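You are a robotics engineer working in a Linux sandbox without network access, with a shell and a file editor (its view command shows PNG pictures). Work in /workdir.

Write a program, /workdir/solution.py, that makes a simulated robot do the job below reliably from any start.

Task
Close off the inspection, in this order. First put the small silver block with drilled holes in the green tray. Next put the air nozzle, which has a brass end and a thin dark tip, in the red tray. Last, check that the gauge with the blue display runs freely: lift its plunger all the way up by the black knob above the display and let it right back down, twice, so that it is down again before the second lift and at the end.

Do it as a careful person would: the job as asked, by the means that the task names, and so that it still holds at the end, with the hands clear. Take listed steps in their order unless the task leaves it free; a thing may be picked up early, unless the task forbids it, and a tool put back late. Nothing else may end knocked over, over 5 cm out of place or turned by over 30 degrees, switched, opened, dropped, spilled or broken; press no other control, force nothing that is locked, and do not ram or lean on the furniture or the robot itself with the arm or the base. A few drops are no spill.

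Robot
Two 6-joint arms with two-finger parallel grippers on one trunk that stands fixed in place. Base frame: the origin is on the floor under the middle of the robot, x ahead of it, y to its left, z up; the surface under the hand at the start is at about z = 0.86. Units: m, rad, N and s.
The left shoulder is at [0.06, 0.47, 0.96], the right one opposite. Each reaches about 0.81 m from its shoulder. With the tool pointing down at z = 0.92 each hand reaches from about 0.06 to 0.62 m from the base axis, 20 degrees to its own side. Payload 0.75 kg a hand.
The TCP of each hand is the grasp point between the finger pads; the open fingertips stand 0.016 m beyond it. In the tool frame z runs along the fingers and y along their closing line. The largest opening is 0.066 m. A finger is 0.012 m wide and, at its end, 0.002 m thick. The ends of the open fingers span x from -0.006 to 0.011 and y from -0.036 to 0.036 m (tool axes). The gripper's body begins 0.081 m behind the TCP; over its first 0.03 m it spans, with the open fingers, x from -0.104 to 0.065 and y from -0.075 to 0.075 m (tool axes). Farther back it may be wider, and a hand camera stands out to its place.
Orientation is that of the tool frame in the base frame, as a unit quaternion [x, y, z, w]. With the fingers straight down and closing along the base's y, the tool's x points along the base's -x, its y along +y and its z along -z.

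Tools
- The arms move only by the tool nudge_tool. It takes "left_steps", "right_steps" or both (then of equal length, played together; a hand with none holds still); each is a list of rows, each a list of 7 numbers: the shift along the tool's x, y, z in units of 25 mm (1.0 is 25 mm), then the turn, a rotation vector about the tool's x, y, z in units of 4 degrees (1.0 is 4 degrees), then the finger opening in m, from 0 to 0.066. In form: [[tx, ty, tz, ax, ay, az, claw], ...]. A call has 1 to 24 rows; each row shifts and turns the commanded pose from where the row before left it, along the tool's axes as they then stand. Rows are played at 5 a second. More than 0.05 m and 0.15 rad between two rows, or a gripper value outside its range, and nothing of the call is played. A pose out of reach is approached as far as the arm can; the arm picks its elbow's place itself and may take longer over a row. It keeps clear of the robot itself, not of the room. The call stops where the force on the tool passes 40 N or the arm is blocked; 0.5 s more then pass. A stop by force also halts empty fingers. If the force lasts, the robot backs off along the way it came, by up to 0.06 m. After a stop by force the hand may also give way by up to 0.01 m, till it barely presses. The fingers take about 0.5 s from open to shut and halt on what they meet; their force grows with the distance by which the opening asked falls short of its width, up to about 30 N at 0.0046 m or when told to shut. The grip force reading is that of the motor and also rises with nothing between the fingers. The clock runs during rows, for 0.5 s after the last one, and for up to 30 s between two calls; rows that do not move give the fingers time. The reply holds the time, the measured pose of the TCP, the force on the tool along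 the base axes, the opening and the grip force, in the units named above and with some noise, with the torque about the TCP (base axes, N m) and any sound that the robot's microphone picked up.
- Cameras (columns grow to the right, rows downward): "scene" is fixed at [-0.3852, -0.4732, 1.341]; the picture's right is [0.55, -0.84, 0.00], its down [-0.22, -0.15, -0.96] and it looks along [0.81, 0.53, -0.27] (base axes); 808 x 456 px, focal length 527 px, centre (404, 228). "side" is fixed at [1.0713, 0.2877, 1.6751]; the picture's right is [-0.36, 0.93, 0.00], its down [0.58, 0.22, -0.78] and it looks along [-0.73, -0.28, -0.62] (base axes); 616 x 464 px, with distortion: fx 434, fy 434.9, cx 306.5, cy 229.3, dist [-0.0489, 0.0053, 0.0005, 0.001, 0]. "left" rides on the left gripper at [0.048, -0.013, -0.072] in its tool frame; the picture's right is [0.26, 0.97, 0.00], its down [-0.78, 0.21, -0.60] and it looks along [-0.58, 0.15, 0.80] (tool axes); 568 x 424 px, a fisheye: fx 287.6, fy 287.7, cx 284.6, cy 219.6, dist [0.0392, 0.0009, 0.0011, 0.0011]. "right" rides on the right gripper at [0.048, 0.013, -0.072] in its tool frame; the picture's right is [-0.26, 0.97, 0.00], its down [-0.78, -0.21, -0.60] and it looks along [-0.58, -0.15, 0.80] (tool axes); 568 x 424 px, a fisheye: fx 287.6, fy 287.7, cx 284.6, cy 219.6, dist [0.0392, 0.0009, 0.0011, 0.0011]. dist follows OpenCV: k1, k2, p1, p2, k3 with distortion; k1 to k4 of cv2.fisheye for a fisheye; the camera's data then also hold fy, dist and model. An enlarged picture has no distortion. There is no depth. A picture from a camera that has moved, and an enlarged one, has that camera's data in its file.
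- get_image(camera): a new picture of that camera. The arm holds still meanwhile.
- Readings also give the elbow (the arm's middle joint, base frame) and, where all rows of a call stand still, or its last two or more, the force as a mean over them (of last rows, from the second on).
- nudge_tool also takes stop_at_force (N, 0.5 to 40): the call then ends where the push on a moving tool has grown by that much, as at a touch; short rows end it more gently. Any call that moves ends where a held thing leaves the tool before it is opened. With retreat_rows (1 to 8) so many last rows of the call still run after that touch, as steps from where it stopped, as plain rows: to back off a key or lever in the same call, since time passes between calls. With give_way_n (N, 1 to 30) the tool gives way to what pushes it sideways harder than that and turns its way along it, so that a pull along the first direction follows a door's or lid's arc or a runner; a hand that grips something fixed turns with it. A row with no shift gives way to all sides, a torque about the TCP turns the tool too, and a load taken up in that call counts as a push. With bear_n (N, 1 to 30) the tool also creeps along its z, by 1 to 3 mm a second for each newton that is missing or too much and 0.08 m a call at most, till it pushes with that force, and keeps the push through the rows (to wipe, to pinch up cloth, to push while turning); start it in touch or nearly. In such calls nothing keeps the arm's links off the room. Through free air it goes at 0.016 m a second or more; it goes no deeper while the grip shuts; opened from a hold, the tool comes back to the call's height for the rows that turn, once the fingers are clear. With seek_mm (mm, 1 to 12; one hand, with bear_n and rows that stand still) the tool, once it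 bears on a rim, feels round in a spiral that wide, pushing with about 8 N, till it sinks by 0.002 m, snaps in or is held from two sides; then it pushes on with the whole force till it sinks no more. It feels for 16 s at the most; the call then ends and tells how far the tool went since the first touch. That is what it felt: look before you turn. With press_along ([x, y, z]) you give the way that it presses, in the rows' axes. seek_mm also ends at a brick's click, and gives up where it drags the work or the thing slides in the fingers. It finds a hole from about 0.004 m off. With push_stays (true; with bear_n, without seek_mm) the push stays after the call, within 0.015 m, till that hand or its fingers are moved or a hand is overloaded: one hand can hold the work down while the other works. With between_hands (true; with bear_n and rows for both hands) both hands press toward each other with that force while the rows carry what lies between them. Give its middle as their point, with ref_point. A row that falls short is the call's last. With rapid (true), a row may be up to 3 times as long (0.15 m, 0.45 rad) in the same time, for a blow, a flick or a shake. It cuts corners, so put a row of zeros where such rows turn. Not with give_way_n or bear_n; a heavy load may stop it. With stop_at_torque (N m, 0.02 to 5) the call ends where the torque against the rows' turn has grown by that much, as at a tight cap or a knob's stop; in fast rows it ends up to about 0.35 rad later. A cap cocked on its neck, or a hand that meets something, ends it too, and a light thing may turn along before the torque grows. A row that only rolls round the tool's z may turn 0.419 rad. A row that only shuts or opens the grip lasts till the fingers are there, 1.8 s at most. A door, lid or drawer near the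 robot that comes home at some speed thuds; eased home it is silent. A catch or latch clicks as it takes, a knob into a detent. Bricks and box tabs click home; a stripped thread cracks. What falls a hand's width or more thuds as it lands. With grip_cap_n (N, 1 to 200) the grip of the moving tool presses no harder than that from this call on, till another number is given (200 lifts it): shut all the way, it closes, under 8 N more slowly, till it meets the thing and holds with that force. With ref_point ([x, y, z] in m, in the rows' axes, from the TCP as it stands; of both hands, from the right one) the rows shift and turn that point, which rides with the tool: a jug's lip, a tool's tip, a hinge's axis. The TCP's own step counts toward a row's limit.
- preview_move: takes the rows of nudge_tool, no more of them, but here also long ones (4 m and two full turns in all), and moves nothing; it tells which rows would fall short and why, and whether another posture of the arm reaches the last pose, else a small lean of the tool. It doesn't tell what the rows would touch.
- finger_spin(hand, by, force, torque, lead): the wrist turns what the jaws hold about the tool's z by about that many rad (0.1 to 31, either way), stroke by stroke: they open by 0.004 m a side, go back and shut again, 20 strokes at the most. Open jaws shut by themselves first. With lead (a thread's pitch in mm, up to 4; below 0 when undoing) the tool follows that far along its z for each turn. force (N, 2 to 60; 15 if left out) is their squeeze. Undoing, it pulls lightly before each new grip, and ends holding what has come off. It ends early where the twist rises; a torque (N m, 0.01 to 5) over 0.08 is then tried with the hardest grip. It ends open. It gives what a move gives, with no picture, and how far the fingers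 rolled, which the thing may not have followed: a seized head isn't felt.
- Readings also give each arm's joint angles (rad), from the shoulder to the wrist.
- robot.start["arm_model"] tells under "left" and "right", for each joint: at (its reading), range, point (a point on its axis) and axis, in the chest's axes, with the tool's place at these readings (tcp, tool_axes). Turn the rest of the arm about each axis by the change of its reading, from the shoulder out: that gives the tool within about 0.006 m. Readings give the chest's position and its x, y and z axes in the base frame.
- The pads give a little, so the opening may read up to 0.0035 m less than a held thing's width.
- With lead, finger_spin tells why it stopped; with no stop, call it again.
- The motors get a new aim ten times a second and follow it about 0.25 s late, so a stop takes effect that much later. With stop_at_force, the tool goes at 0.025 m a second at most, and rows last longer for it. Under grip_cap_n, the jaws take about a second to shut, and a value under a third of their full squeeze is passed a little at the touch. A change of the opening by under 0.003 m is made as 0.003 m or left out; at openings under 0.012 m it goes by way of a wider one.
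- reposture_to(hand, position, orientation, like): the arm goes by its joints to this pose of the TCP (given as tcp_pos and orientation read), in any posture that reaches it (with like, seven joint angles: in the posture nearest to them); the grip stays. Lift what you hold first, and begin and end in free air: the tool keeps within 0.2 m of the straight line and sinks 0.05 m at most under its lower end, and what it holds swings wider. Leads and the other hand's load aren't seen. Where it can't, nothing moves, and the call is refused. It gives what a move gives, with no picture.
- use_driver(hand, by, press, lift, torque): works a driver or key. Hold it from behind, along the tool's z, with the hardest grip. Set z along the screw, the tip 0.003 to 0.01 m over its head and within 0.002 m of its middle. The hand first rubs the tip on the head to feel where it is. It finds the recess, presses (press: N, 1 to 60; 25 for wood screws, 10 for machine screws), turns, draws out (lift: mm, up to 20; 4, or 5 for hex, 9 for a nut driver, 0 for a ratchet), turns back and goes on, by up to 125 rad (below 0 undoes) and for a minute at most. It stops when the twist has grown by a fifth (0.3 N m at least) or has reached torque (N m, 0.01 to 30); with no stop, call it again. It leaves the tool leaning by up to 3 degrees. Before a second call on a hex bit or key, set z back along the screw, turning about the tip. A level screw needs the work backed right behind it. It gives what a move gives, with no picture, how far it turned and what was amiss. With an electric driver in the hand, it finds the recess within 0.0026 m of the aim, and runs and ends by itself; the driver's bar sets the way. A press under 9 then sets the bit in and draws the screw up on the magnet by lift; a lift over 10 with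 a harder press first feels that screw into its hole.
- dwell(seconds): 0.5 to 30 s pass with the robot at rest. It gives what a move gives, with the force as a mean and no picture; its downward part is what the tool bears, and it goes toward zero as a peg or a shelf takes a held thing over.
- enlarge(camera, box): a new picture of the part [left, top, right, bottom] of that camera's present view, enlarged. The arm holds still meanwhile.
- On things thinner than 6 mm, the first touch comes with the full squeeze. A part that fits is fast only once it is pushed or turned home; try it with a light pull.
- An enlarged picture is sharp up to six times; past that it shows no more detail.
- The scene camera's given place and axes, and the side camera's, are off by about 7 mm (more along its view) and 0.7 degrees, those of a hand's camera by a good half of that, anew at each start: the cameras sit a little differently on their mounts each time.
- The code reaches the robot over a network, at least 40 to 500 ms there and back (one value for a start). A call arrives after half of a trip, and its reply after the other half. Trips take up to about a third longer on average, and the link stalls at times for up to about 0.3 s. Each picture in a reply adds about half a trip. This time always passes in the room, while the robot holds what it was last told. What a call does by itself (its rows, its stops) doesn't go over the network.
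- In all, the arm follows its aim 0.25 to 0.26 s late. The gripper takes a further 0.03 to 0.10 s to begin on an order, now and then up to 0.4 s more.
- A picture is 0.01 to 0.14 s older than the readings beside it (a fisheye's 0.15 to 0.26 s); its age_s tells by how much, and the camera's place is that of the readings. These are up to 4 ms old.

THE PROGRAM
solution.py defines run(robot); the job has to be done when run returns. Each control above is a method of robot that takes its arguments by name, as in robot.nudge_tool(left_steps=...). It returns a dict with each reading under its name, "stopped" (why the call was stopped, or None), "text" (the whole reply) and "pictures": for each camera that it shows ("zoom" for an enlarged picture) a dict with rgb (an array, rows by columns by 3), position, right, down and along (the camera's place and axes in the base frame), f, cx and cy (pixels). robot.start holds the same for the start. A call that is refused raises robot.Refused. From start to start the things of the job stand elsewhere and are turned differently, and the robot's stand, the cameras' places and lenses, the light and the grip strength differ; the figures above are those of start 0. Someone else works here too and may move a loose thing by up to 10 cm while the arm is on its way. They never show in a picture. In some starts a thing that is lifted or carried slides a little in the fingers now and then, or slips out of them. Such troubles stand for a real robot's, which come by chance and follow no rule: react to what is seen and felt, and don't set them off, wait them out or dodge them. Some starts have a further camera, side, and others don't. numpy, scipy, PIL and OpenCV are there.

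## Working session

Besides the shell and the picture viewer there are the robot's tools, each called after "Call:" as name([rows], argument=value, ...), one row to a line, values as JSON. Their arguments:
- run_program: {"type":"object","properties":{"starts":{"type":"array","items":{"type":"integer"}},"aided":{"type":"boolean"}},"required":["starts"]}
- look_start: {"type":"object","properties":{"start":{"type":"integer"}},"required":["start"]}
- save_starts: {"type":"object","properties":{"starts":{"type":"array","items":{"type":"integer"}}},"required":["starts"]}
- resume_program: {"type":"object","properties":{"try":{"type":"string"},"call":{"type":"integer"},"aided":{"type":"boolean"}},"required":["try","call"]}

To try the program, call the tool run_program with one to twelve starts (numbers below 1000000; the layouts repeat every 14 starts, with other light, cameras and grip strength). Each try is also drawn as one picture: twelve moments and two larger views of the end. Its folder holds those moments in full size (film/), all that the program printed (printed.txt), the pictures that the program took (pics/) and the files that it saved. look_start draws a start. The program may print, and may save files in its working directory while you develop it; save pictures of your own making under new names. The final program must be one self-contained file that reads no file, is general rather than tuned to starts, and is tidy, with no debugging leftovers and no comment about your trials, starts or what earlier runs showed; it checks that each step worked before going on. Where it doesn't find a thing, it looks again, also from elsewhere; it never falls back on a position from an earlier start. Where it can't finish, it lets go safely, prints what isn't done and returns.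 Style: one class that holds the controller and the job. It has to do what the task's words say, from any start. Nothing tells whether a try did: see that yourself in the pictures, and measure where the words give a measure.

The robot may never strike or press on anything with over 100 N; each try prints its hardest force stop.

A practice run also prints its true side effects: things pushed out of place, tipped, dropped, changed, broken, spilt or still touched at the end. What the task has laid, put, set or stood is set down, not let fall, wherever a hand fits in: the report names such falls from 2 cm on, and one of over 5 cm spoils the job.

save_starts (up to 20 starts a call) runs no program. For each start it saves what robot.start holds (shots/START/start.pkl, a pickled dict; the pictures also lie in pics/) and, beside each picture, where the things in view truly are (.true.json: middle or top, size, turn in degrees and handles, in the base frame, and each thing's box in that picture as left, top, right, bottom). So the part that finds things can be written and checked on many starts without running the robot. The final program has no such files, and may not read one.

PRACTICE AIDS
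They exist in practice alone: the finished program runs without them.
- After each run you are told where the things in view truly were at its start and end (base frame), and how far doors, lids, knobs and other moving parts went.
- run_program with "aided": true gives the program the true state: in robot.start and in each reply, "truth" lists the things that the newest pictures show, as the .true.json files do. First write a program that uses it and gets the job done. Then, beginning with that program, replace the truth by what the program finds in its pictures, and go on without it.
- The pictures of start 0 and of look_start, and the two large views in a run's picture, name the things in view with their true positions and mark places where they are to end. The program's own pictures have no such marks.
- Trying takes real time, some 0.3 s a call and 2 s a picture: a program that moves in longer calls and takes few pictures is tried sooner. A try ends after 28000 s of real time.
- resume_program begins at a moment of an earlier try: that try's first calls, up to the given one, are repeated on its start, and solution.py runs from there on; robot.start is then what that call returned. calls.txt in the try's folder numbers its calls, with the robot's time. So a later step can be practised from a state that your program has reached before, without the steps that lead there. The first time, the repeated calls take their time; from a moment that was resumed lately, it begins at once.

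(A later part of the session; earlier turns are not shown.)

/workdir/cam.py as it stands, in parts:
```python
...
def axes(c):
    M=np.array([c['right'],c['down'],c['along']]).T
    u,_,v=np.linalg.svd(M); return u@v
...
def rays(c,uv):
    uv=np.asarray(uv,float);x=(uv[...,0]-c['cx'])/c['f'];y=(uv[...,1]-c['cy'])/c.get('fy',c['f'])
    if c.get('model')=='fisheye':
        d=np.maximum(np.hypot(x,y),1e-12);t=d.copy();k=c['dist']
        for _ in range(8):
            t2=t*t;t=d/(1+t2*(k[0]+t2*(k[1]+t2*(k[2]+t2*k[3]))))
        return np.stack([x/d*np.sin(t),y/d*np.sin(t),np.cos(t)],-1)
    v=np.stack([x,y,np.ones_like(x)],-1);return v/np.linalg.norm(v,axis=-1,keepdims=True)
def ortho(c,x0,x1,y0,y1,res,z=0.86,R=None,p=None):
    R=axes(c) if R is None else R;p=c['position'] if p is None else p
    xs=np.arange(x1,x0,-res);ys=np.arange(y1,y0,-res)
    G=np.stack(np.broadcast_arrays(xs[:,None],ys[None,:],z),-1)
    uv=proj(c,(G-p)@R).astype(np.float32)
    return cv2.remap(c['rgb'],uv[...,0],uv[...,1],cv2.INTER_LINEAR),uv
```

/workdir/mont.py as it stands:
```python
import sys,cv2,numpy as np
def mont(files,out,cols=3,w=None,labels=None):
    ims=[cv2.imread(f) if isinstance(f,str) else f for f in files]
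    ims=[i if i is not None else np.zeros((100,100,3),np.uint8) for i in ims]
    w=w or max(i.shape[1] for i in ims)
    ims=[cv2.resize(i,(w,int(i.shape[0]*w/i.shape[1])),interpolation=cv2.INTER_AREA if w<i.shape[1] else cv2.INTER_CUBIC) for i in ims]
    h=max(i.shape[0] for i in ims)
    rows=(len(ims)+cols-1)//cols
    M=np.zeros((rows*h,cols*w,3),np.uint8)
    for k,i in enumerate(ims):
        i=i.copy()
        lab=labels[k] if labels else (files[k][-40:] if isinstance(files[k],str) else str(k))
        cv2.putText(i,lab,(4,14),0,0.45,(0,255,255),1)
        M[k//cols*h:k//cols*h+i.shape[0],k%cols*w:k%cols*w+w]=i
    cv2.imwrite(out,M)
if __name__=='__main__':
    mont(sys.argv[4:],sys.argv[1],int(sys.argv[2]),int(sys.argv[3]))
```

View /workdir/v/a.png

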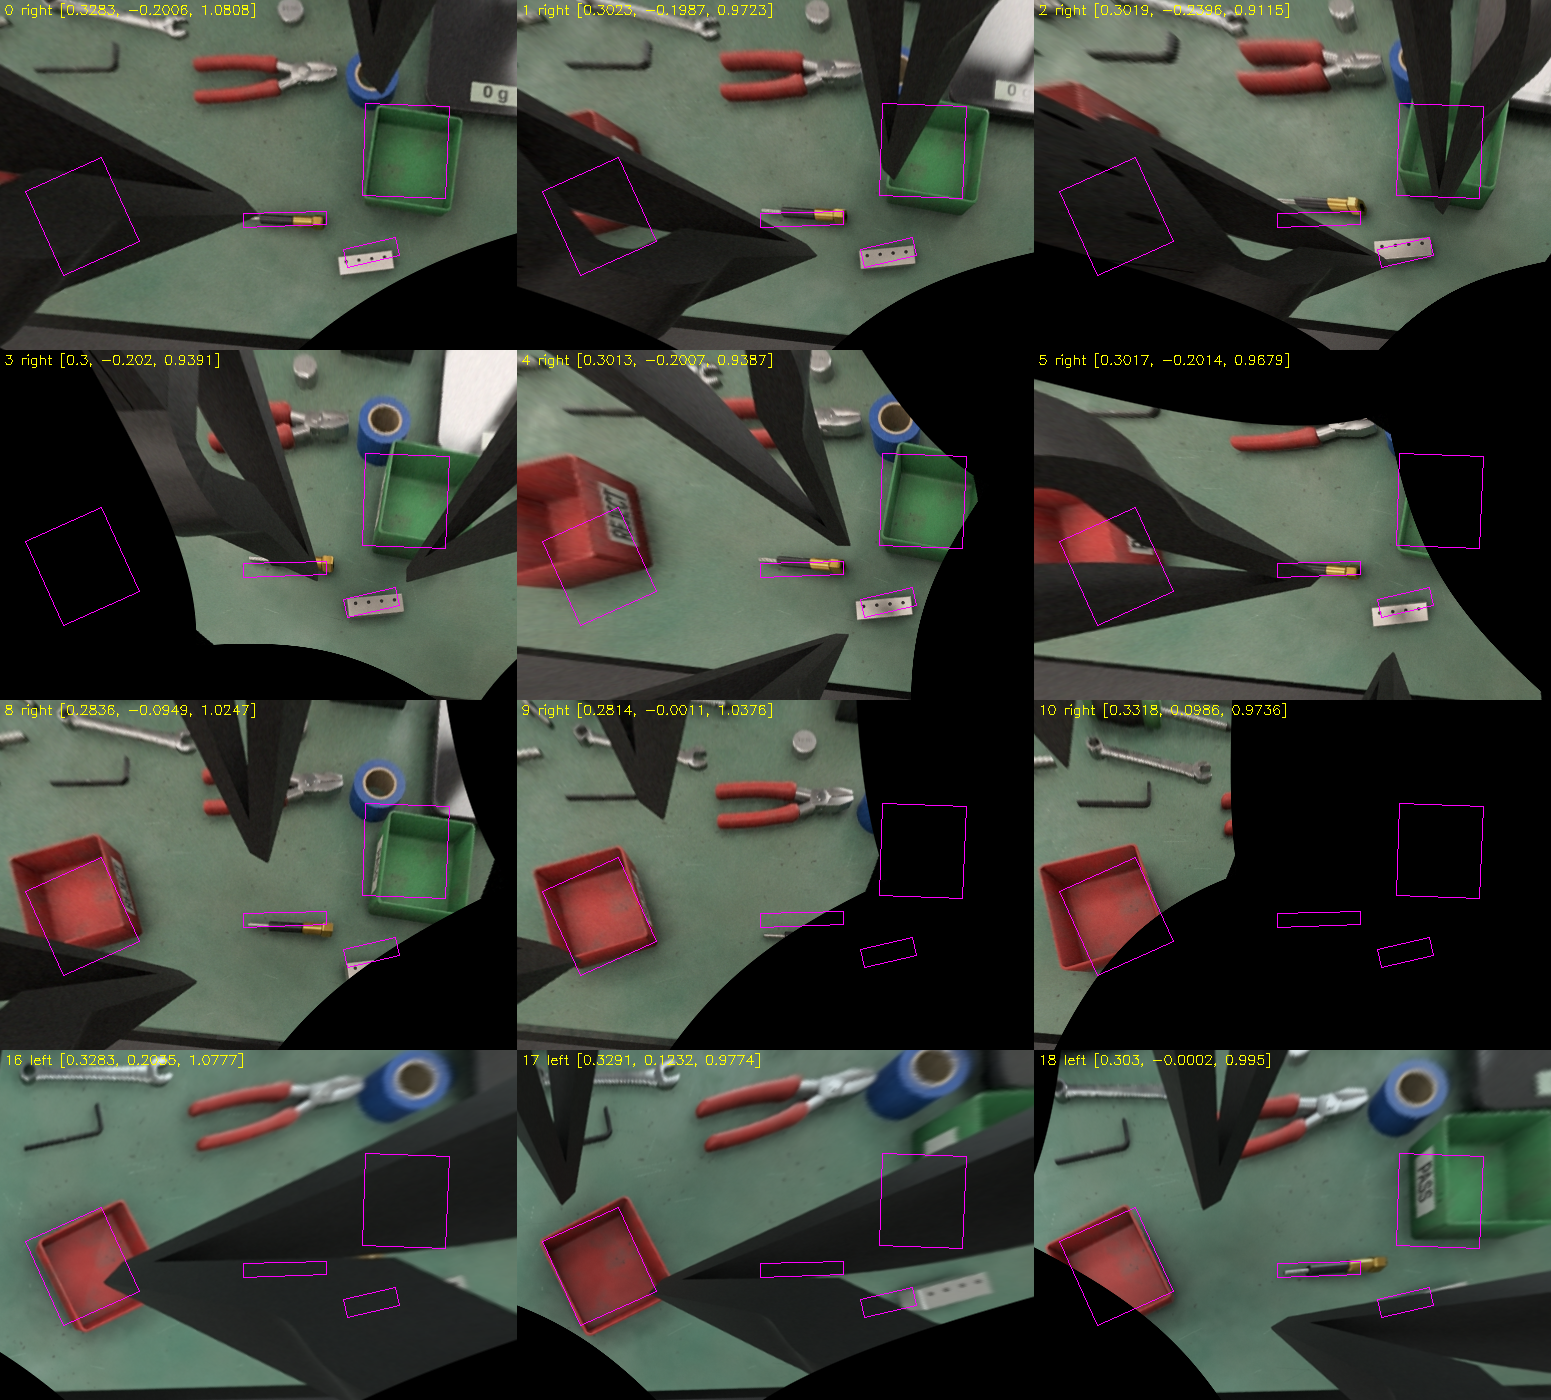

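```bash
cd /workdir; cat > ba.py <<'E'
import pickle,cv2,numpy as np,sys
from cam import *
from scipy.optimize import least_squares
from scipy.sparse import lil_matrix
np.set_printoptions(precision=1,suppress=True,linewidth=200)
def feats(c,fm):
    x0,x1,y0,y1,res=0.15,0.75,-0.6,0.45,0.0009
    o,uv=ortho(c,x0,x1,y0,y1,res)
    ok=cv2.remap(fm,uv[...,0],uv[...,1],cv2.INTER_NEAREST)
    g=cv2.cvtColor(o,cv2.COLOR_RGB2GRAY)
    g=np.uint8(np.clip(g*(110/np.median(g[ok>0])),0,255))
    s=cv2.SIFT_create(3000,contrastThreshold=0.006)
    k=s.detect(g,ok)
    for q in k:q.angle=0
    k=list({q.pt:q for q in k}.values())
    k,d=s.compute(g,k)
    P=np.float32([q.pt for q in k])
    UV=np.c_[cv2.remap(uv[...,0].copy(),P[:,:1],P[:,1:],1),cv2.remap(uv[...,1].copy(),P[:,:1],P[:,1:],1)]
    return P*res,UV,d
def run(path):
    s,log=pickle.load(open(path,'rb'))
    log=[(h,s,s) for h in ('right','left')]+log
    C=[p['pictures'][h] for h,r,p in log]
    FM={}
    for h in('right','left'):
        mx=np.max([c['rgb'].max(2) for c,l in zip(C,log) if l[0]==h],0)
        m=np.uint8(cv2.blur(mx,(5,5))>85)*255; m[:3]=0;m[-3:]=0;m[:,:3]=0;m[:,-3:]=0
        FM[h]=cv2.erode(m,np.ones((13,13)))
    F=[feats(c,FM[l[0]]) for c,l in zip(C,log)]
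    M=[]
    for i in range(len(C)):
        for j in range(i):
            mm=cv2.BFMatcher().knnMatch(F[i][2],F[j][2],k=2)
            mm=[(a.queryIdx,a.trainIdx) for a,b in mm if a.distance<0.75*b.distance]
            if len(mm)<10:continue
            mm=np.array(mm);a=F[i][0][mm[:,0]];b=F[j][0][mm[:,1]]
            ok=np.linalg.norm(a-b,axis=1)<0.07;mm=mm[ok];a=a[ok];b=b[ok]
            if len(mm)<10:continue
            H,inl=cv2.findHomography(a,b,cv2.RANSAC,0.001)
            if H is None or inl.sum()<12:continue
            mm=mm[inl[:,0]>0][:60]
            M.append((i,j,rays(C[i],F[i][1][mm[:,0]]),rays(C[j],F[j][1][mm[:,1]])))
    return s,log,C,M
if __name__=='__main__':
    for p in sys.argv[1:]:
        s,log,C,M=run(p+'/log.pkl')
        pickle.dump((s,log,C,M),open(p+'/m.pkl','wb'))
        print(len(M),sum(len(m[2]) for m in M),[sum(len(m[2]) for m in M if k in m[:2]) for k in range(len(C))])
E
time python3 ba.py runs/003_start0 runs/003_start14 runs/003_start28
cat > ba2.py <<'E'
import pickle,numpy as np,sys
from cam import *
from scipy.optimize import least_squares
np.set_printoptions(precision=1,suppress=True,linewidth=200)
for p in sys.argv[1:]:
    s,log,C,M=pickle.load(open(p+'/m.pkl','rb'))
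    I=np.concatenate([[m[0]]*len(m[2]) for m in M]);J=np.concatenate([[m[1]]*len(m[2]) for m in M]);A=np.concatenate([m[2] for m in M]);B=np.concatenate([m[3] for m in M])
    T=np.array([r[h+'_tcp_pos'] for h,r,_ in log]);R0=np.array([axes(c) for c in C]);P0=np.array([c['position'] for c in C])
    n=len(C)
    def res(x):
        x=x.reshape(n,6);D=Ro.from_rotvec(x[:,3:]).as_matrix();R=D@R0;P=T+x[:,:3]+np.einsum('nij,nj->ni',D,P0-T)
        def one(I,J,A,B):
            d=np.einsum('nij,nj->ni',R[I],A);X=P[I]+d*((0.86-P[I,2])/d[:,2])[:,None]
            v=np.einsum('nji,nj->ni',R[J],X-P[J]);v/=np.linalg.norm(v,axis=1,keepdims=True)
            return ((v-B)*287/0.6).ravel()
        return np.r_[one(I,J,A,B),one(J,I,B,A),(x[:,:3]/0.008).ravel(),(x[:,3:]/0.1).ravel()]
    r=least_squares(res,np.zeros(6*n),loss='soft_l1',x_scale=0.01,max_nfev=30)
    r=least_squares(res,r.x,loss='cauchy',x_scale=0.01,max_nfev=20)
    x=r.x.reshape(n,6);print(p,np.median(abs(r.fun)))
    pickle.dump(x,open(p+'/x.pkl','wb'))
    for k,(h,rd,_) in enumerate(log):
        Rt=Ro.from_quat(rd[h+'_orientation'])
        print(k,h[0],(I==k).sum()+(J==k).sum(),T[k]*1000,'dp',x[k,:3]*1000,'rot',np.degrees(x[k,3:]),'tool: dp',Rt.inv().apply(x[k,:3])*1000,'rot',Rt.inv().apply(np.degrees(x[k,3:])))
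E
time python3 ba2.py runs/003_start0 runs/003_start14
```

```text
27 491 [56, 0, 103, 59, 0, 0, 40, 45, 114, 84, 46, 33, 0, 109, 74, 25, 0, 70, 17, 29, 45, 12, 21]
35 608 [85, 0, 149, 122, 0, 16, 39, 41, 105, 84, 95, 49, 28, 91, 82, 24, 0, 98, 23, 35, 31, 0, 19]
30 559 [65, 0, 108, 91, 0, 0, 58, 55, 133, 89, 93, 51, 27, 130, 82, 14, 0, 66, 0, 0, 28, 0, 28]
runs/003_start0 0.3065566796626311
0 r 56 [ 300.6 -469.9 1158.6] dp [-11.1  -8.3  -4.9] rot [-1.3 -0.4  2.8] tool: dp [11.1 -8.4  4.9] rot [ 1.3 -0.4 -2.8]
1 l 0 [ 300.2  469.8 1158.3] dp [-0. -0.  0.] rot [ 0.  0. -0.] tool: dp [ 0. -0. -0.] rot [-0.  0.  0.]
2 r 103 [ 328.3 -200.6 1080.8] dp [0.3 3.1 0.5] rot [-0.3 -1.9  3. ] tool: dp [-2.4  2.1 -0.6] rot [ 1.6 -1.2 -3. ]
3 r 59 [ 302.3 -198.7  972.3] dp [-4.5  5.3 -0.8] rot [-0.1 -2.2  4. ] tool: dp [-0.6  6.9  0.7] rot [ 1.7 -1.5 -3.9]
4 r 0 [ 301.9 -239.6  911.5] dp [ 0. -0.  0.] rot [0. 0. 0.] tool: dp [-0. -0. -0.] rot [-0.  0. -0.]
5 r 0 [ 300.  -202.   939.1] dp [-0.  0.  0.] rot [-0.  0. -0.] tool: dp [ 0.  0. -0.] rot [0. 0. 0.]
6 r 40 [ 301.3 -200.7  938.7] dp [-0.3  0.8 -3.8] rot [ 0.7 -1.3  4.7] tool: dp [-0.8  0.3  3.7] rot [ 1.3 -0.7 -4.6]
7 r 45 [ 301.7 -201.4  967.9] dp [ 5.5  0.1 -1.8] rot [ 0.2 -1.8  4.5] tool: dp [ 3.7 -4.   1.7] rot [ 1.4  1.2 -4.5]
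8 r 114 [ 379.6 -200.   977.3] dp [-1.6  0.5 -2.1] rot [-0.2 -1.8  4. ] tool: dp [0.8 1.5 2.1] rot [ 1.4 -1.1 -4. ]
9 r 84 [ 380.8 -101.6  979.4] dp [ 1.9  1.2 -0.4] rot [-0.1 -2.2  3.6] tool: dp [-2.2 -0.5  0.4] rot [ 1.6 -1.5 -3.6]
10 r 46 [ 283.6  -94.9 1024.7] dp [1.6 6.1 0.7] rot [ 0.3 -2.5  3. ] tool: dp [-6.1  1.7 -0.9] rot [ 2.1 -1.6 -3. ]
11 r 33 [ 281.4   -1.1 1037.6] dp [ 7.9 -0.7  4.6] rot [ 0.6 -2.9  3.6] tool: dp [-4.4 -7.2 -3.7] rot [ 1.3 -2.  -4. ]
12 r 0 [331.8  98.6 973.6] dp [-0. -0.  0.] rot [ 0. -0.  0.] tool: dp [ 0.  0. -0.] rot [ 0. -0. -0.]
13 r 109 [ 361.2 -299.3 1088.3] dp [-1.  -5.9 -1.9] rot [-0.2 -1.   3.5] tool: dp [ 3.7 -4.6  2. ] rot [ 0.8 -0.7 -3.5]
14 r 74 [ 362.  -299.2 1091.7] dp [ 1.   5.2 -0.4] rot [-1.3 -1.3  3. ] tool: dp [1.7 5.1 0.3] rot [ 0.5 -1.8 -3. ]
15 r 25 [ 498.1 -271.6 1097.8] dp [ 1.6 -7.6 -0.4] rot [-3.4 -1.   3.6] tool: dp [ 1.7 -7.6 -0.3] rot [ 1.7  0.5 -4.7]
16 r 0 [ 598.1 -230.9 1079.7] dp [ 0. -0. -0.] rot [0. 0. 0.] tool: dp [ 0. -0.  0.] rot [-0. -0.  0.]
17 r 70 [ 302.4 -468.3 1156.7] dp [-11.1  -8.1  -4.6] rot [-1.3 -0.4  2.7] tool: dp [11.  -8.2  4.7] rot [ 1.3 -0.4 -2.7]
18 l 17 [ 328.3  203.5 1077.7] dp [-3.3  1.9  0.2] rot [ 2.6 -0.3 -0.7] tool: dp [ 3.7 -0.9 -0.1] rot [-2.1  1.5  0.7]
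19 l 29 [329.1 123.2 977.4] dp [-0.6  1.  -0.3] rot [ 2.3 -0.  -1.6] tool: dp [1.1 0.3 0.4] rot [-1.7  1.6  1.6]
20 l 45 [303.   -0.2 995. ] dp [ 0.5 -0.2 -1.2] rot [ 2.1 -0.9 -1.1] tool: dp [-0.4  0.4  1.2] rot [-1.8  1.3  1. ]
21 l 12 [300.8   1.3 927.6] dp [ 1.1  1.3 -1.8] rot [ 2.2 -1.  -1.6] tool: dp [-0.6  1.5  1.9] rot [-2.4 -0.2  1.6]
22 l 21 [351.2 -79.6 949.8] dp [ 2.  -6.4 -1.4] rot [ 4.5 -1.2 -1.4] tool: dp [-5.2 -1.5  4.1] rot [-2.3  3.3  2.8]
runs/003_start14 0.34998487536377937
0 r 85 [ 300.3 -469.7 1158.7] dp [ -4.2 -24.7   6.2] rot [-2.9 -0.4  2.2] tool: dp [  4.2 -24.7  -6.2] rot [ 2.9 -0.4 -2.1]
1 l 0 [ 300.4  469.7 1158.5] dp [ 0. -0.  0.] rot [ 0. -0.  0.] tool: dp [-0. -0. -0.] rot [-0. -0. -0.]
2 r 149 [ 330.1 -200.2 1078.6] dp [ 1.7  1.9 -5.6] rot [-1.3 -3.   3. ] tool: dp [-2.6  0.2  5.6] rot [ 3.  -1.2 -3. ]
3 r 122 [ 301.5 -199.5  970.8] dp [-0.4  1.7 -8. ] rot [-0.5 -2.6  4. ] tool: dp [-1.2  1.5  8. ] rot [ 2.4 -1.5 -3.9]
4 r 0 [ 298.7 -239.8  911.2] dp [ 0. -0. -0.] rot [ 0. -0. -0.] tool: dp [-0. -0.  0.] rot [ 0. -0.  0.]
5 r 16 [ 300.3 -201.5  939.8] dp [-0.7 -1.8 -9.7] rot [-1.5 -3.5  4.2] tool: dp [ 0.7 -1.8  9.7] rot [ 1.5 -3.5 -4.2]
6 r 39 [ 300.4 -200.8  939.3] dp [-7.1  3.  -8.7] rot [-1.2 -3.   4.1] tool: dp [-3.1  7.1  8.7] rot [ 3.1  1.2 -4.1]
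7 r 41 [ 300.2 -201.1  966.8] dp [-11.7   2.1  -8.7] rot [-1.6 -3.1  4.2] tool: dp [-9.8  6.5  8.8] rot [ 1.1  3.5 -4.1]
8 r 105 [ 379.  -200.1  978.4] dp [ 2.3 -1.3 -8.8] rot [-1.1 -2.7  4. ] tool: dp [-0.8 -2.6  8.8] rot [ 2.7 -1.1 -4. ]
9 r 84 [ 380.6 -100.6  978.6] dp [ 3.4  0.1 -8.1] rot [-0.8 -3.1  3.5] tool: dp [-2.5 -2.3  8.1] rot [ 2.8 -1.6 -3.5]
10 r 95 [ 283.2  -96.2 1023.8] dp [ 3.2  4.8 -7.8] rot [-0.2 -2.9  3.4] tool: dp [-6.  -0.2  7.6] rot [ 2.7 -1.3 -3.3]
11 r 49 [ 281.4   -1.  1034.1] dp [7.1 4.2 1.5] rot [-0.1 -2.9  3.6] tool: dp [-7.4 -4.   0.3] rot [ 1.7 -1.4 -4.1]
12 r 28 [331.3  97.3 973.6] dp [-0.6  7.3  4.6] rot [-1.4 -4.7  3.2] tool: dp [-7.6  4.1 -0.6] rot [ 2.3 -1.1 -5.3]
13 r 91 [ 362.5 -296.9 1088.4] dp [ 3.5 -8.6 -2.8] rot [-1.7 -1.9  3.3] tool: dp [ 1.1 -9.2  2.9] rot [ 2.6 -0.8 -3.2]
14 r 82 [ 363.6 -298.4 1090.3] dp [  2.4 -16.9  -2.5] rot [-2.  -2.5  3.5] tool: dp [-10.6 -13.3   2.7] rot [ 0.5 -3.2 -3.4]
15 r 24 [ 497.7 -270.2 1097.6] dp [-2.5 -8.3 -1.6] rot [-4.  -4.8  2.4] tool: dp [ 5.8 -6.5 -0.9] rot [ 4.2 -2.7 -4.5]
16 r 0 [ 598.9 -229.2 1079.6] dp [ 0. -0. -0.] rot [-0. -0. -0.] tool: dp [-0. -0.  0.] rot [ 0.  0. -0.]
17 r 98 [ 304.  -468.  1156.2] dp [ -4.8 -23.4   6.1] rot [-3.  -0.4  2.1] tool: dp [  4.8 -23.4  -6.1] rot [ 3.1 -0.4 -2.1]
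18 l 23 [ 329.   201.3 1076.8] dp [-2.9  0.5  2.8] rot [ 3.4 -0.7 -0.8] tool: dp [ 2.4 -1.6 -2.7] rot [-3.   1.9  0.8]
19 l 35 [330.  122.6 976.3] dp [-0.2  0.1  0.9] rot [ 3.6 -0.7 -1.6] tool: dp [ 0.2 -0.1 -0.9] rot [-3.1  2.   1.6]
20 l 31 [301.3   1.3 995.1] dp [ 1.3  1.6 -5.1] rot [ 2.6 -1.9 -1.4] tool: dp [0.7 1.9 5.2] rot [-3.   1.2  1.4]
21 l 0 [301.1   1.7 930.3] dp [-0.  0.  0.] rot [-0. -0. -0.] tool: dp [ 0. -0. -0.] rot [ 0. -0.  0.]
22 l 19 [351.3 -79.3 951. ] dp [ 1.6 -2.4 -3.9] rot [ 4.5 -2.2 -1.5] tool: dp [-0.8  0.1  4.8] rot [-3.   2.8  3.2]
real	0m20.756s
user	0m26.951s
sys	0m0.904s

real	0m4.138s
user	0m8.071s
sys	0m0.080s
```

```bash
cd /workdir; cat > devlib.py <<'E'
import numpy as np, pickle, time
from scipy.spatial.transform import Rotation as Ro
def ori(head,tilt,roll=0):
    return Ro.from_euler('z',head,degrees=True)*Ro.from_euler('y',180-tilt,degrees=True)*Ro.from_euler('z',roll,degrees=True)
class Dev:
    def __init__(s,robot):
        s.robot=robot;s.log=[];s.r=robot.start;s.moves=[]
        s.cmd={h:[np.array([0.3,y,1.16]),ori(0,0)] for h,y in (('right',-0.47),('left',0.47))}
    def go(s,h,p,R=None,w=0.066,step=0.03,rest=0,**kw):
        p0,R0=s.cmd[h];p=np.array(p,float);R=R0 if R is None else R
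        rv=(R0.inv()*R).as_rotvec()
        n=int(max(1,np.ceil(np.linalg.norm(p-p0)/step),np.ceil(np.linalg.norm(rv)/0.12)))
        rows=[]
        for k in range(n):
            Rk=R0*Ro.from_rotvec(rv*k/n)
            rows.append(list(Rk.inv().apply((p-p0)/n)/0.025)+list(np.degrees(rv/n)/4)+[w])
        rows+=[[0,0,0,0,0,0,w]]*rest
        s.cmd[h]=[p,R]
        for i in range(0,len(rows),24):
            s.r=s.robot.nudge_tool(**{h+'_steps':[[float(x) for x in q] for q in rows[i:i+24]]},**kw)
        s.moves.append((h,p,R.as_quat(),{k:v for k,v in s.r.items() if k not in('text','truth')}))
    def pic(s,h):
        r=s.robot.get_image(camera=h); s.log.append((h,s.r,r)); return r
    def save(s):
        pickle.dump((s.robot.start,s.log),open('log.pkl','wb'));pickle.dump(s.moves,open('moves.pkl','wb'))
E
cat devlib.py > solution.py; cat >> solution.py <<'E'
def run(robot):
    d=Dev(robot);h='right'
    for p,o in [((0.27,-0.36,1.16),ori(15,0)),((0.27,-0.24,1.16),ori(15,0)),((0.27,-0.10,1.16),ori(15,0)),((0.36,-0.12,1.14),ori(15,0)),((0.38,-0.26,1.14),ori(15,0)),((0.38,-0.26,1.03),ori(15,0)),((0.32,-0.2,1.0),ori(90,0)),((0.3,-0.15,1.0),ori(-30,0)),((0.3,-0.05,1.0),ori(40,0)),((0.45,-0.33,1.17),ori(20,40)),((0.56,-0.29,1.12),ori(22,60))]:
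        d.go(h,p,o,rest=2);d.pic(h)
    d.go(h,(0.3,-0.47,1.16),ori(0,0))
    h='left'
    for p,o in [((0.27,0.24,1.16),ori(-15,0)),((0.27,0.10,1.16),ori(-15,0)),((0.37,0.13,1.14),ori(-15,0)),((0.37,0.13,1.0),ori(-15,0)),((0.3,0.03,1.0),ori(-70,0))]:
        d.go(h,p,o,rest=2);d.pic(h)
    d.save()
E
```

```text
(no output)
```

Call:
run_program(starts=[1,3,5,8,12,21], aided=true)

```text
start 1: the program ran to its end; ended at 55 s after 33 calls; force stops 0; side effects: none; picture: runs/004_start1/film.png
truly, at the start (base frame, m): drilled aluminium block middle [0.234, -0.223, 0.866], turned 57.0 degrees; green pass tray middle [0.395, -0.328, 0.875], turned -99.0 degrees; brass air nozzle middle [0.259, -0.108, 0.867], turned 120.0 degrees; red reject tray middle [0.393, 0.161, 0.875], turned 101.0 degrees; gauge plunger middle [0.7, -0.19, 0.985], slid to -0.0 (shut 0.0, open 0.04); parts scale tare button middle [0.514, -0.415, 0.879], slid to -0.0 (shut 0.0, open 0.002); scorched ring middle [0.51, 0.36, 0.863], turned -90.0 degrees; blue rag middle [0.549, -0.544, 0.863], its own corners [[0.49, -0.495, 0.861], [0.489, -0.5, 0.863], [0.491, -0.501, 0.865], [0.494, -0.496, 0.866]], 27% lying open; socket screw middle [0.485, 0.279, 0.865], turned -102.0 degrees; scorched ring middle [0.56, 0.348, 0.863], turned -90.0 degrees; spring clip middle [0.515, 0.696, 0.866], turned -85.0 degrees; parts scale middle [0.6, -0.36, 0.869], turned -90.0 degrees; socket screw middle [0.572, 0.298, 0.865], turned -21.0 degrees; socket screw middle [0.537, 0.254, 0.865], turned -66.0 degrees; spring clip middle [0.532, 0.698, 0.866], turned 88.0 degrees; push-in fitting middle [0.67, 0.49, 0.91], turned -90.0 degrees
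truly, at the end (base frame, m): drilled aluminium block middle [0.234, -0.223, 0.866], turned 57.0 degrees; green pass tray middle [0.395, -0.328, 0.875], turned -99.0 degrees; brass air nozzle middle [0.259, -0.108, 0.867], turned 120.0 degrees; red reject tray middle [0.393, 0.161, 0.875], turned 101.0 degrees; gauge plunger middle [0.7, -0.19, 0.985], slid to -0.0 (shut 0.0, open 0.04); pliers middle [0.503, -0.082, 0.868], turned -80.0 degrees; hex key middle [0.51, 0.15, 0.862], turned -82.0 degrees; spanner middle [0.57, 0.11, 0.864], turned -94.0 degrees; socket screw middle [0.485, 0.279, 0.865], turned -102.0 degrees; socket screw middle [0.537, 0.254, 0.865], turned -66.0 degrees; insulating tape middle [0.52, -0.21, 0.869], turned -90.0 degrees; steel setting disc middle [0.6, -0.1, 0.865], turned -90.0 degrees; parts scale tare button middle [0.514, -0.415, 0.879], slid to -0.0 (shut 0.0, open 0.002); flat screwdriver middle [0.64, 0.1, 0.875], turned -87.0 degrees; blue rag middle [0.549, -0.544, 0.863], its own corners [[0.49, -0.495, 0.861], [0.489, -0.5, 0.863], [0.491, -0.501, 0.865], [0.494, -0.496, 0.866]], 27% lying open; socket screw middle [0.597, 0.247, 0.865], turned -123.0 degrees
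truly, parts that move: gauge plunger slides from 0 (shut) to 40 (open) mm: -0 at the start, -0 to -0 on the way, -0 at the end; parts scale tare button slides from 0 (shut) to 2 (open) mm: -0 at the start, -0 to -0 on the way, -0 at the end

start 3: the program ran to its end; ended at 43 s after 33 calls; force stops 0; side effects: none; picture: runs/004_start3/film.png
truly, at the start (base frame, m): drilled aluminium block middle [0.284, -0.057, 0.866], turned 169.0 degrees; green pass tray middle [0.402, -0.328, 0.875], turned 62.0 degrees; brass air nozzle middle [0.417, -0.123, 0.867], turned -124.0 degrees; red reject tray middle [0.282, 0.06, 0.875], turned -141.0 degrees; gauge plunger middle [0.7, -0.24, 0.985], slid to -0.0 (shut 0.0, open 0.04); parts scale tare button middle [0.514, -0.465, 0.879], slid to -0.0 (shut 0.0, open 0.002); scorched ring middle [0.51, 0.31, 0.863], turned -90.0 degrees; blue rag middle [0.549, -0.594, 0.863], its own corners [[0.49, -0.545, 0.861], [0.489, -0.55, 0.863], [0.491, -0.551, 0.865], [0.494, -0.546, 0.866]], 27% lying open; spring clip middle [0.532, 0.648, 0.866], turned 88.0 degrees; parts scale middle [0.6, -0.41, 0.869], turned -90.0 degrees; insulating tape middle [0.52, -0.26, 0.869], turned -90.0 degrees; socket screw middle [0.485, 0.229, 0.865], turned -102.0 degrees; spring clip middle [0.55, 0.65, 0.866], turned -92.0 degrees; scorched ring middle [0.56, 0.298, 0.863], turned -90.0 degrees; yellow clip tray middle [0.55, 0.67, 0.875], turned -90.0 degrees; spring clip middle [0.568, 0.648, 0.866], turned -87.0 degrees
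truly, at the end (base frame, m): drilled aluminium block middle [0.284, -0.057, 0.866], turned 169.0 degrees; green pass tray middle [0.402, -0.328, 0.875], turned 62.0 degrees; brass air nozzle middle [0.417, -0.123, 0.867], turned -124.0 degrees; red reject tray middle [0.282, 0.06, 0.875], turned -141.0 degrees; gauge plunger middle [0.7, -0.24, 0.985], slid to -0.0 (shut 0.0, open 0.04); hex key middle [0.51, 0.1, 0.862], turned -82.0 degrees; pliers middle [0.503, -0.132, 0.868], turned -80.0 degrees; spanner middle [0.57, 0.06, 0.864], turned -94.0 degrees; socket screw middle [0.485, 0.229, 0.865], turned -102.0 degrees; socket screw middle [0.537, 0.204, 0.865], turned -66.0 degrees; parts scale tare button middle [0.514, -0.465, 0.879], slid to -0.0 (shut 0.0, open 0.002); flat screwdriver middle [0.64, 0.05, 0.875], turned -87.0 degrees; socket screw middle [0.597, 0.197, 0.865], turned -123.0 degrees; socket screw middle [0.572, 0.248, 0.865], turned -21.0 degrees; scorched ring middle [0.51, 0.31, 0.863], turned -90.0 degrees; steel setting disc middle [0.6, -0.15, 0.865], turned -90.0 degrees
truly, parts that move: gauge plunger slides from 0 (shut) to 40 (open) mm: -0 at the start, -0 to -0 on the way, -0 at the end; parts scale tare button slides from 0 (shut) to 2 (open) mm: -0 at the start, -0 to -0 on the way, -0 at the end; throttle knob turns from -90 (shut) to 90 (open) degrees: 90 at the start, 90 to 90 on the way, 90 at the end

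start 5: the program ran to its end; ended at 44 s after 33 calls; force stops 0; side effects: none; picture: runs/004_start5/film.png
truly, at the start (base frame, m): drilled aluminium block middle [0.223, -0.194, 0.866], turned -179.0 degrees; green pass tray middle [0.317, -0.486, 0.875], turned 52.0 degrees; brass air nozzle middle [0.375, -0.153, 0.867], turned 12.0 degrees; red reject tray middle [0.319, 0.041, 0.875], turned 75.0 degrees; gauge plunger middle [0.7, -0.29, 0.985], slid to -0.0 (shut 0.0, open 0.04); parts scale tare button middle [0.514, -0.515, 0.879], slid to -0.0 (shut 0.0, open 0.002); spring clip middle [0.532, 0.598, 0.866], turned 88.0 degrees; insulating tape middle [0.52, -0.31, 0.869], turned -90.0 degrees; spring clip middle [0.55, 0.6, 0.866], turned -92.0 degrees; yellow clip tray middle [0.55, 0.62, 0.875], turned -90.0 degrees; spring clip middle [0.532, 0.645, 0.866], turned -89.0 degrees; parts scale middle [0.6, -0.46, 0.869], turned -90.0 degrees; scorched ring middle [0.51, 0.26, 0.863], turned -90.0 degrees; spring clip middle [0.568, 0.598, 0.866], turned -87.0 degrees; blue rag middle [0.549, -0.644, 0.863], its own corners [[0.49, -0.595, 0.861], [0.489, -0.6, 0.863], [0.491, -0.601, 0.865], [0.494, -0.596, 0.866]], 27% lying open; spring clip middle [0.55, 0.647, 0.866], turned -85.0 degrees
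truly, at the end (base frame, m): drilled aluminium block middle [0.223, -0.194, 0.866], turned -179.0 degrees; green pass tray middle [0.317, -0.486, 0.875], turned 52.0 degrees; brass air nozzle middle [0.375, -0.153, 0.867], turned 12.0 degrees; red reject tray middle [0.319, 0.041, 0.875], turned 75.0 degrees; gauge plunger middle [0.7, -0.29, 0.985], slid to -0.0 (shut 0.0, open 0.04); hex key middle [0.51, 0.05, 0.862], turned -82.0 degrees; socket screw middle [0.485, 0.179, 0.865], turned -102.0 degrees; socket screw middle [0.537, 0.154, 0.865], turned -66.0 degrees; spanner middle [0.57, 0.01, 0.864], turned -94.0 degrees; pliers middle [0.503, -0.182, 0.868], turned -80.0 degrees; scorched ring middle [0.51, 0.26, 0.863], turned -90.0 degrees; socket screw middle [0.572, 0.198, 0.865], turned -21.0 degrees; socket screw middle [0.597, 0.147, 0.865], turned -123.0 degrees; parts scale tare button middle [0.514, -0.515, 0.879], slid to -0.0 (shut 0.0, open 0.002); flat screwdriver middle [0.64, 0.0, 0.875], turned -87.0 degrees; scorched ring middle [0.56, 0.248, 0.863], turned -90.0 degrees
truly, parts that move: gauge plunger slides from 0 (shut) to 40 (open) mm: -0 at the start, -0 to -0 on the way, -0 at the end; parts scale tare button slides from 0 (shut) to 2 (open) mm: -0 at the start, -0 to -0 on the way, -0 at the end; throttle knob turns from -90 (shut) to 90 (open) degrees: 90 at the start, 90 to 90 on the way, 90 at the end; hand valve lever turns from -20 (shut) to 20 (open) degrees: -20 at the start, -20 to -20 on the way, -20 at the end

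start 8: the program ran to its end; ended at 51 s after 33 calls; force stops 0; side effects: none; picture: runs/004_start8/film.png
truly, at the start (base frame, m): drilled aluminium block middle [0.347, -0.072, 0.866], turned -164.0 degrees; green pass tray middle [0.289, -0.248, 0.875], turned 20.0 degrees; brass air nozzle middle [0.285, 0.013, 0.867], turned 131.0 degrees; red reject tray middle [0.365, 0.165, 0.875], turned -179.0 degrees; gauge plunger middle [0.7, -0.19, 0.985], slid to -0.0 (shut 0.0, open 0.04); parts scale tare button middle [0.514, -0.415, 0.879], slid to -0.0 (shut 0.0, open 0.002); scorched ring middle [0.51, 0.36, 0.863], turned -90.0 degrees; blue rag middle [0.549, -0.544, 0.863], its own corners [[0.49, -0.495, 0.861], [0.489, -0.5, 0.863], [0.491, -0.501, 0.865], [0.494, -0.496, 0.866]], 27% lying open; socket screw middle [0.485, 0.279, 0.865], turned -102.0 degrees; scorched ring middle [0.56, 0.348, 0.863], turned -90.0 degrees; parts scale middle [0.6, -0.36, 0.869], turned -90.0 degrees; socket screw middle [0.572, 0.298, 0.865], turned -21.0 degrees; socket screw middle [0.537, 0.254, 0.865], turned -66.0 degrees; spring clip middle [0.532, 0.698, 0.866], turned 88.0 degrees; push-in fitting middle [0.67, 0.49, 0.91], turned -90.0 degrees; insulating tape middle [0.52, -0.21, 0.869], turned -90.0 degrees
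truly, at the end (base frame, m): drilled aluminium block middle [0.347, -0.072, 0.866], turned -164.0 degrees; green pass tray middle [0.289, -0.248, 0.875], turned 20.0 degrees; brass air nozzle middle [0.285, 0.013, 0.867], turned 131.0 degrees; red reject tray middle [0.365, 0.165, 0.875], turned -179.0 degrees; gauge plunger middle [0.7, -0.19, 0.985], slid to -0.0 (shut 0.0, open 0.04); pliers middle [0.503, -0.082, 0.868], turned -80.0 degrees; hex key middle [0.51, 0.15, 0.862], turned -82.0 degrees; spanner middle [0.57, 0.11, 0.864], turned -94.0 degrees; socket screw middle [0.485, 0.279, 0.865], turned -102.0 degrees; socket screw middle [0.537, 0.254, 0.865], turned -66.0 degrees; insulating tape middle [0.52, -0.21, 0.869], turned -90.0 degrees; parts scale tare button middle [0.514, -0.415, 0.879], slid to -0.0 (shut 0.0, open 0.002); steel setting disc middle [0.6, -0.1, 0.865], turned -90.0 degrees; flat screwdriver middle [0.64, 0.1, 0.875], turned -87.0 degrees; blue rag middle [0.549, -0.544, 0.863], its own corners [[0.49, -0.495, 0.861], [0.489, -0.5, 0.863], [0.491, -0.501, 0.865], [0.494, -0.496, 0.866]], 27% lying open; socket screw middle [0.597, 0.247, 0.865], turned -123.0 degrees
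truly, parts that move: gauge plunger slides from 0 (shut) to 40 (open) mm: -0 at the start, -0 to -0 on the way, -0 at the end; parts scale tare button slides from 0 (shut) to 2 (open) mm: -0 at the start, -0 to -0 on the way, -0 at the end; throttle knob turns from -90 (shut) to 90 (open) degrees: 90 at the start, 90 to 90 on the way, 90 at the end

start 12: the program ran to its end; ended at 47 s after 33 calls; force stops 0; side effects: none; picture: runs/004_start12/film.png
truly, at the start (base frame, m): drilled aluminium block middle [0.421, -0.207, 0.866], turned 166.0 degrees; green pass tray middle [0.331, -0.346, 0.875], turned -103.0 degrees; brass air nozzle middle [0.381, -0.144, 0.867], turned 3.0 degrees; red reject tray middle [0.309, 0.051, 0.875], turned 58.0 degrees; gauge plunger middle [0.7, -0.24, 0.985], slid to -0.0 (shut 0.0, open 0.04); parts scale tare button middle [0.514, -0.465, 0.879], slid to -0.0 (shut 0.0, open 0.002); scorched ring middle [0.51, 0.31, 0.863], turned -90.0 degrees; blue rag middle [0.549, -0.594, 0.863], its own corners [[0.49, -0.545, 0.861], [0.489, -0.55, 0.863], [0.491, -0.551, 0.865], [0.494, -0.546, 0.866]], 27% lying open; spring clip middle [0.532, 0.648, 0.866], turned 88.0 degrees; insulating tape middle [0.52, -0.26, 0.869], turned -90.0 degrees; parts scale middle [0.6, -0.41, 0.869], turned -90.0 degrees; socket screw middle [0.485, 0.229, 0.865], turned -102.0 degrees; spring clip middle [0.55, 0.65, 0.866], turned -92.0 degrees; scorched ring middle [0.56, 0.298, 0.863], turned -90.0 degrees; yellow clip tray middle [0.55, 0.67, 0.875], turned -90.0 degrees; spring clip middle [0.568, 0.648, 0.866], turned -87.0 degrees
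truly, at the end (base frame, m): drilled aluminium block middle [0.421, -0.207, 0.866], turned 166.0 degrees; green pass tray middle [0.331, -0.346, 0.875], turned -103.0 degrees; brass air nozzle middle [0.381, -0.144, 0.867], turned 3.0 degrees; red reject tray middle [0.309, 0.051, 0.875], turned 58.0 degrees; gauge plunger middle [0.7, -0.24, 0.985], slid to -0.0 (shut 0.0, open 0.04); hex key middle [0.51, 0.1, 0.862], turned -82.0 degrees; pliers middle [0.503, -0.132, 0.868], turned -80.0 degrees; spanner middle [0.57, 0.06, 0.864], turned -94.0 degrees; socket screw middle [0.485, 0.229, 0.865], turned -102.0 degrees; socket screw middle [0.537, 0.204, 0.865], turned -66.0 degrees; parts scale tare button middle [0.514, -0.465, 0.879], slid to -0.0 (shut 0.0, open 0.002); flat screwdriver middle [0.64, 0.05, 0.875], turned -87.0 degrees; socket screw middle [0.597, 0.197, 0.865], turned -123.0 degrees; socket screw middle [0.572, 0.248, 0.865], turned -21.0 degrees; steel setting disc middle [0.6, -0.15, 0.865], turned -90.0 degrees; scorched ring middle [0.51, 0.31, 0.863], turned -90.0 degrees
truly, parts that move: gauge plunger slides from 0 (shut) to 40 (open) mm: -0 at the start, -0 to -0 on the way, -0 at the end; parts scale tare button slides from 0 (shut) to 2 (open) mm: -0 at the start, -0 to -0 on the way, -0 at the end; throttle knob turns from -90 (shut) to 90 (open) degrees: 90 at the start, 90 to 90 on the way, 90 at the end

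start 21: the program ran to its end; ended at 47 s after 33 calls; force stops 0; side effects: none; picture: runs/004_start21/film.png
truly, at the start (base frame, m): drilled aluminium block middle [0.234, -0.002, 0.866], turned 175.0 degrees; green pass tray middle [0.268, -0.342, 0.875], turned -70.0 degrees; brass air nozzle middle [0.44, -0.155, 0.867], turned 83.0 degrees; red reject tray middle [0.295, 0.143, 0.875], turned 119.0 degrees; gauge plunger middle [0.7, -0.19, 0.985], slid to -0.0 (shut 0.0, open 0.04); parts scale tare button middle [0.514, -0.415, 0.879], slid to -0.0 (shut 0.0, open 0.002); scorched ring middle [0.51, 0.36, 0.863], turned -90.0 degrees; blue rag middle [0.549, -0.544, 0.863], its own corners [[0.49, -0.495, 0.861], [0.489, -0.5, 0.863], [0.491, -0.501, 0.865], [0.494, -0.496, 0.866]], 27% lying open; socket screw middle [0.485, 0.279, 0.865], turned -102.0 degrees; scorched ring middle [0.56, 0.348, 0.863], turned -90.0 degrees; parts scale middle [0.6, -0.36, 0.869], turned -90.0 degrees; socket screw middle [0.537, 0.254, 0.865], turned -66.0 degrees; socket screw middle [0.572, 0.298, 0.865], turned -21.0 degrees; push-in fitting middle [0.67, 0.49, 0.91], turned -90.0 degrees; insulating tape middle [0.52, -0.21, 0.869], turned -90.0 degrees
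truly, at the end (base frame, m): drilled aluminium block middle [0.234, -0.002, 0.866], turned 175.0 degrees; green pass tray middle [0.268, -0.342, 0.875], turned -70.0 degrees; brass air nozzle middle [0.44, -0.155, 0.867], turned 83.0 degrees; red reject tray middle [0.295, 0.143, 0.875], turned 119.0 degrees; gauge plunger middle [0.7, -0.19, 0.985], slid to -0.0 (shut 0.0, open 0.04); pliers middle [0.503, -0.082, 0.868], turned -80.0 degrees; hex key middle [0.51, 0.15, 0.862], turned -82.0 degrees; spanner middle [0.57, 0.11, 0.864], turned -94.0 degrees; socket screw middle [0.485, 0.279, 0.865], turned -102.0 degrees; socket screw middle [0.537, 0.254, 0.865], turned -66.0 degrees; parts scale tare button middle [0.514, -0.415, 0.879], slid to -0.0 (shut 0.0, open 0.002); insulating tape middle [0.52, -0.21, 0.869], turned -90.0 degrees; steel setting disc middle [0.6, -0.1, 0.865], turned -90.0 degrees; flat screwdriver middle [0.64, 0.1, 0.875], turned -87.0 degrees; blue rag middle [0.549, -0.544, 0.863], its own corners [[0.49, -0.495, 0.861], [0.489, -0.5, 0.863], [0.491, -0.501, 0.865], [0.494, -0.496, 0.866]], 27% lying open; socket screw middle [0.597, 0.247, 0.865], turned -123.0 degrees
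truly, parts that move: gauge plunger slides from 0 (shut) to 40 (open) mm: -0 at the start, -0 to -0 on the way, -0 at the end; parts scale tare button slides from 0 (shut) to 2 (open) mm: -0 at the start, -0 to -0 on the way, -0 at the end
```

```bash
cd /workdir
python3 - <<'E'
import pickle,cv2
from mont import mont
ims=[];labs=[]
for s,ks in ((3,(0,2,4,9,10,12)),(12,(0,2,4,9,10,12))):
    st,log=pickle.load(open(f'runs/004_start{s}/log.pkl','rb'))
    for k in ks:
        h,r,p=log[k];ims.append(p['pictures'][h]['rgb'][...,::-1]);labs.append(f'{s}/{k}')
mont(ims,'v/a.png',3,520,labs)
E
```

```text
(no output)
```

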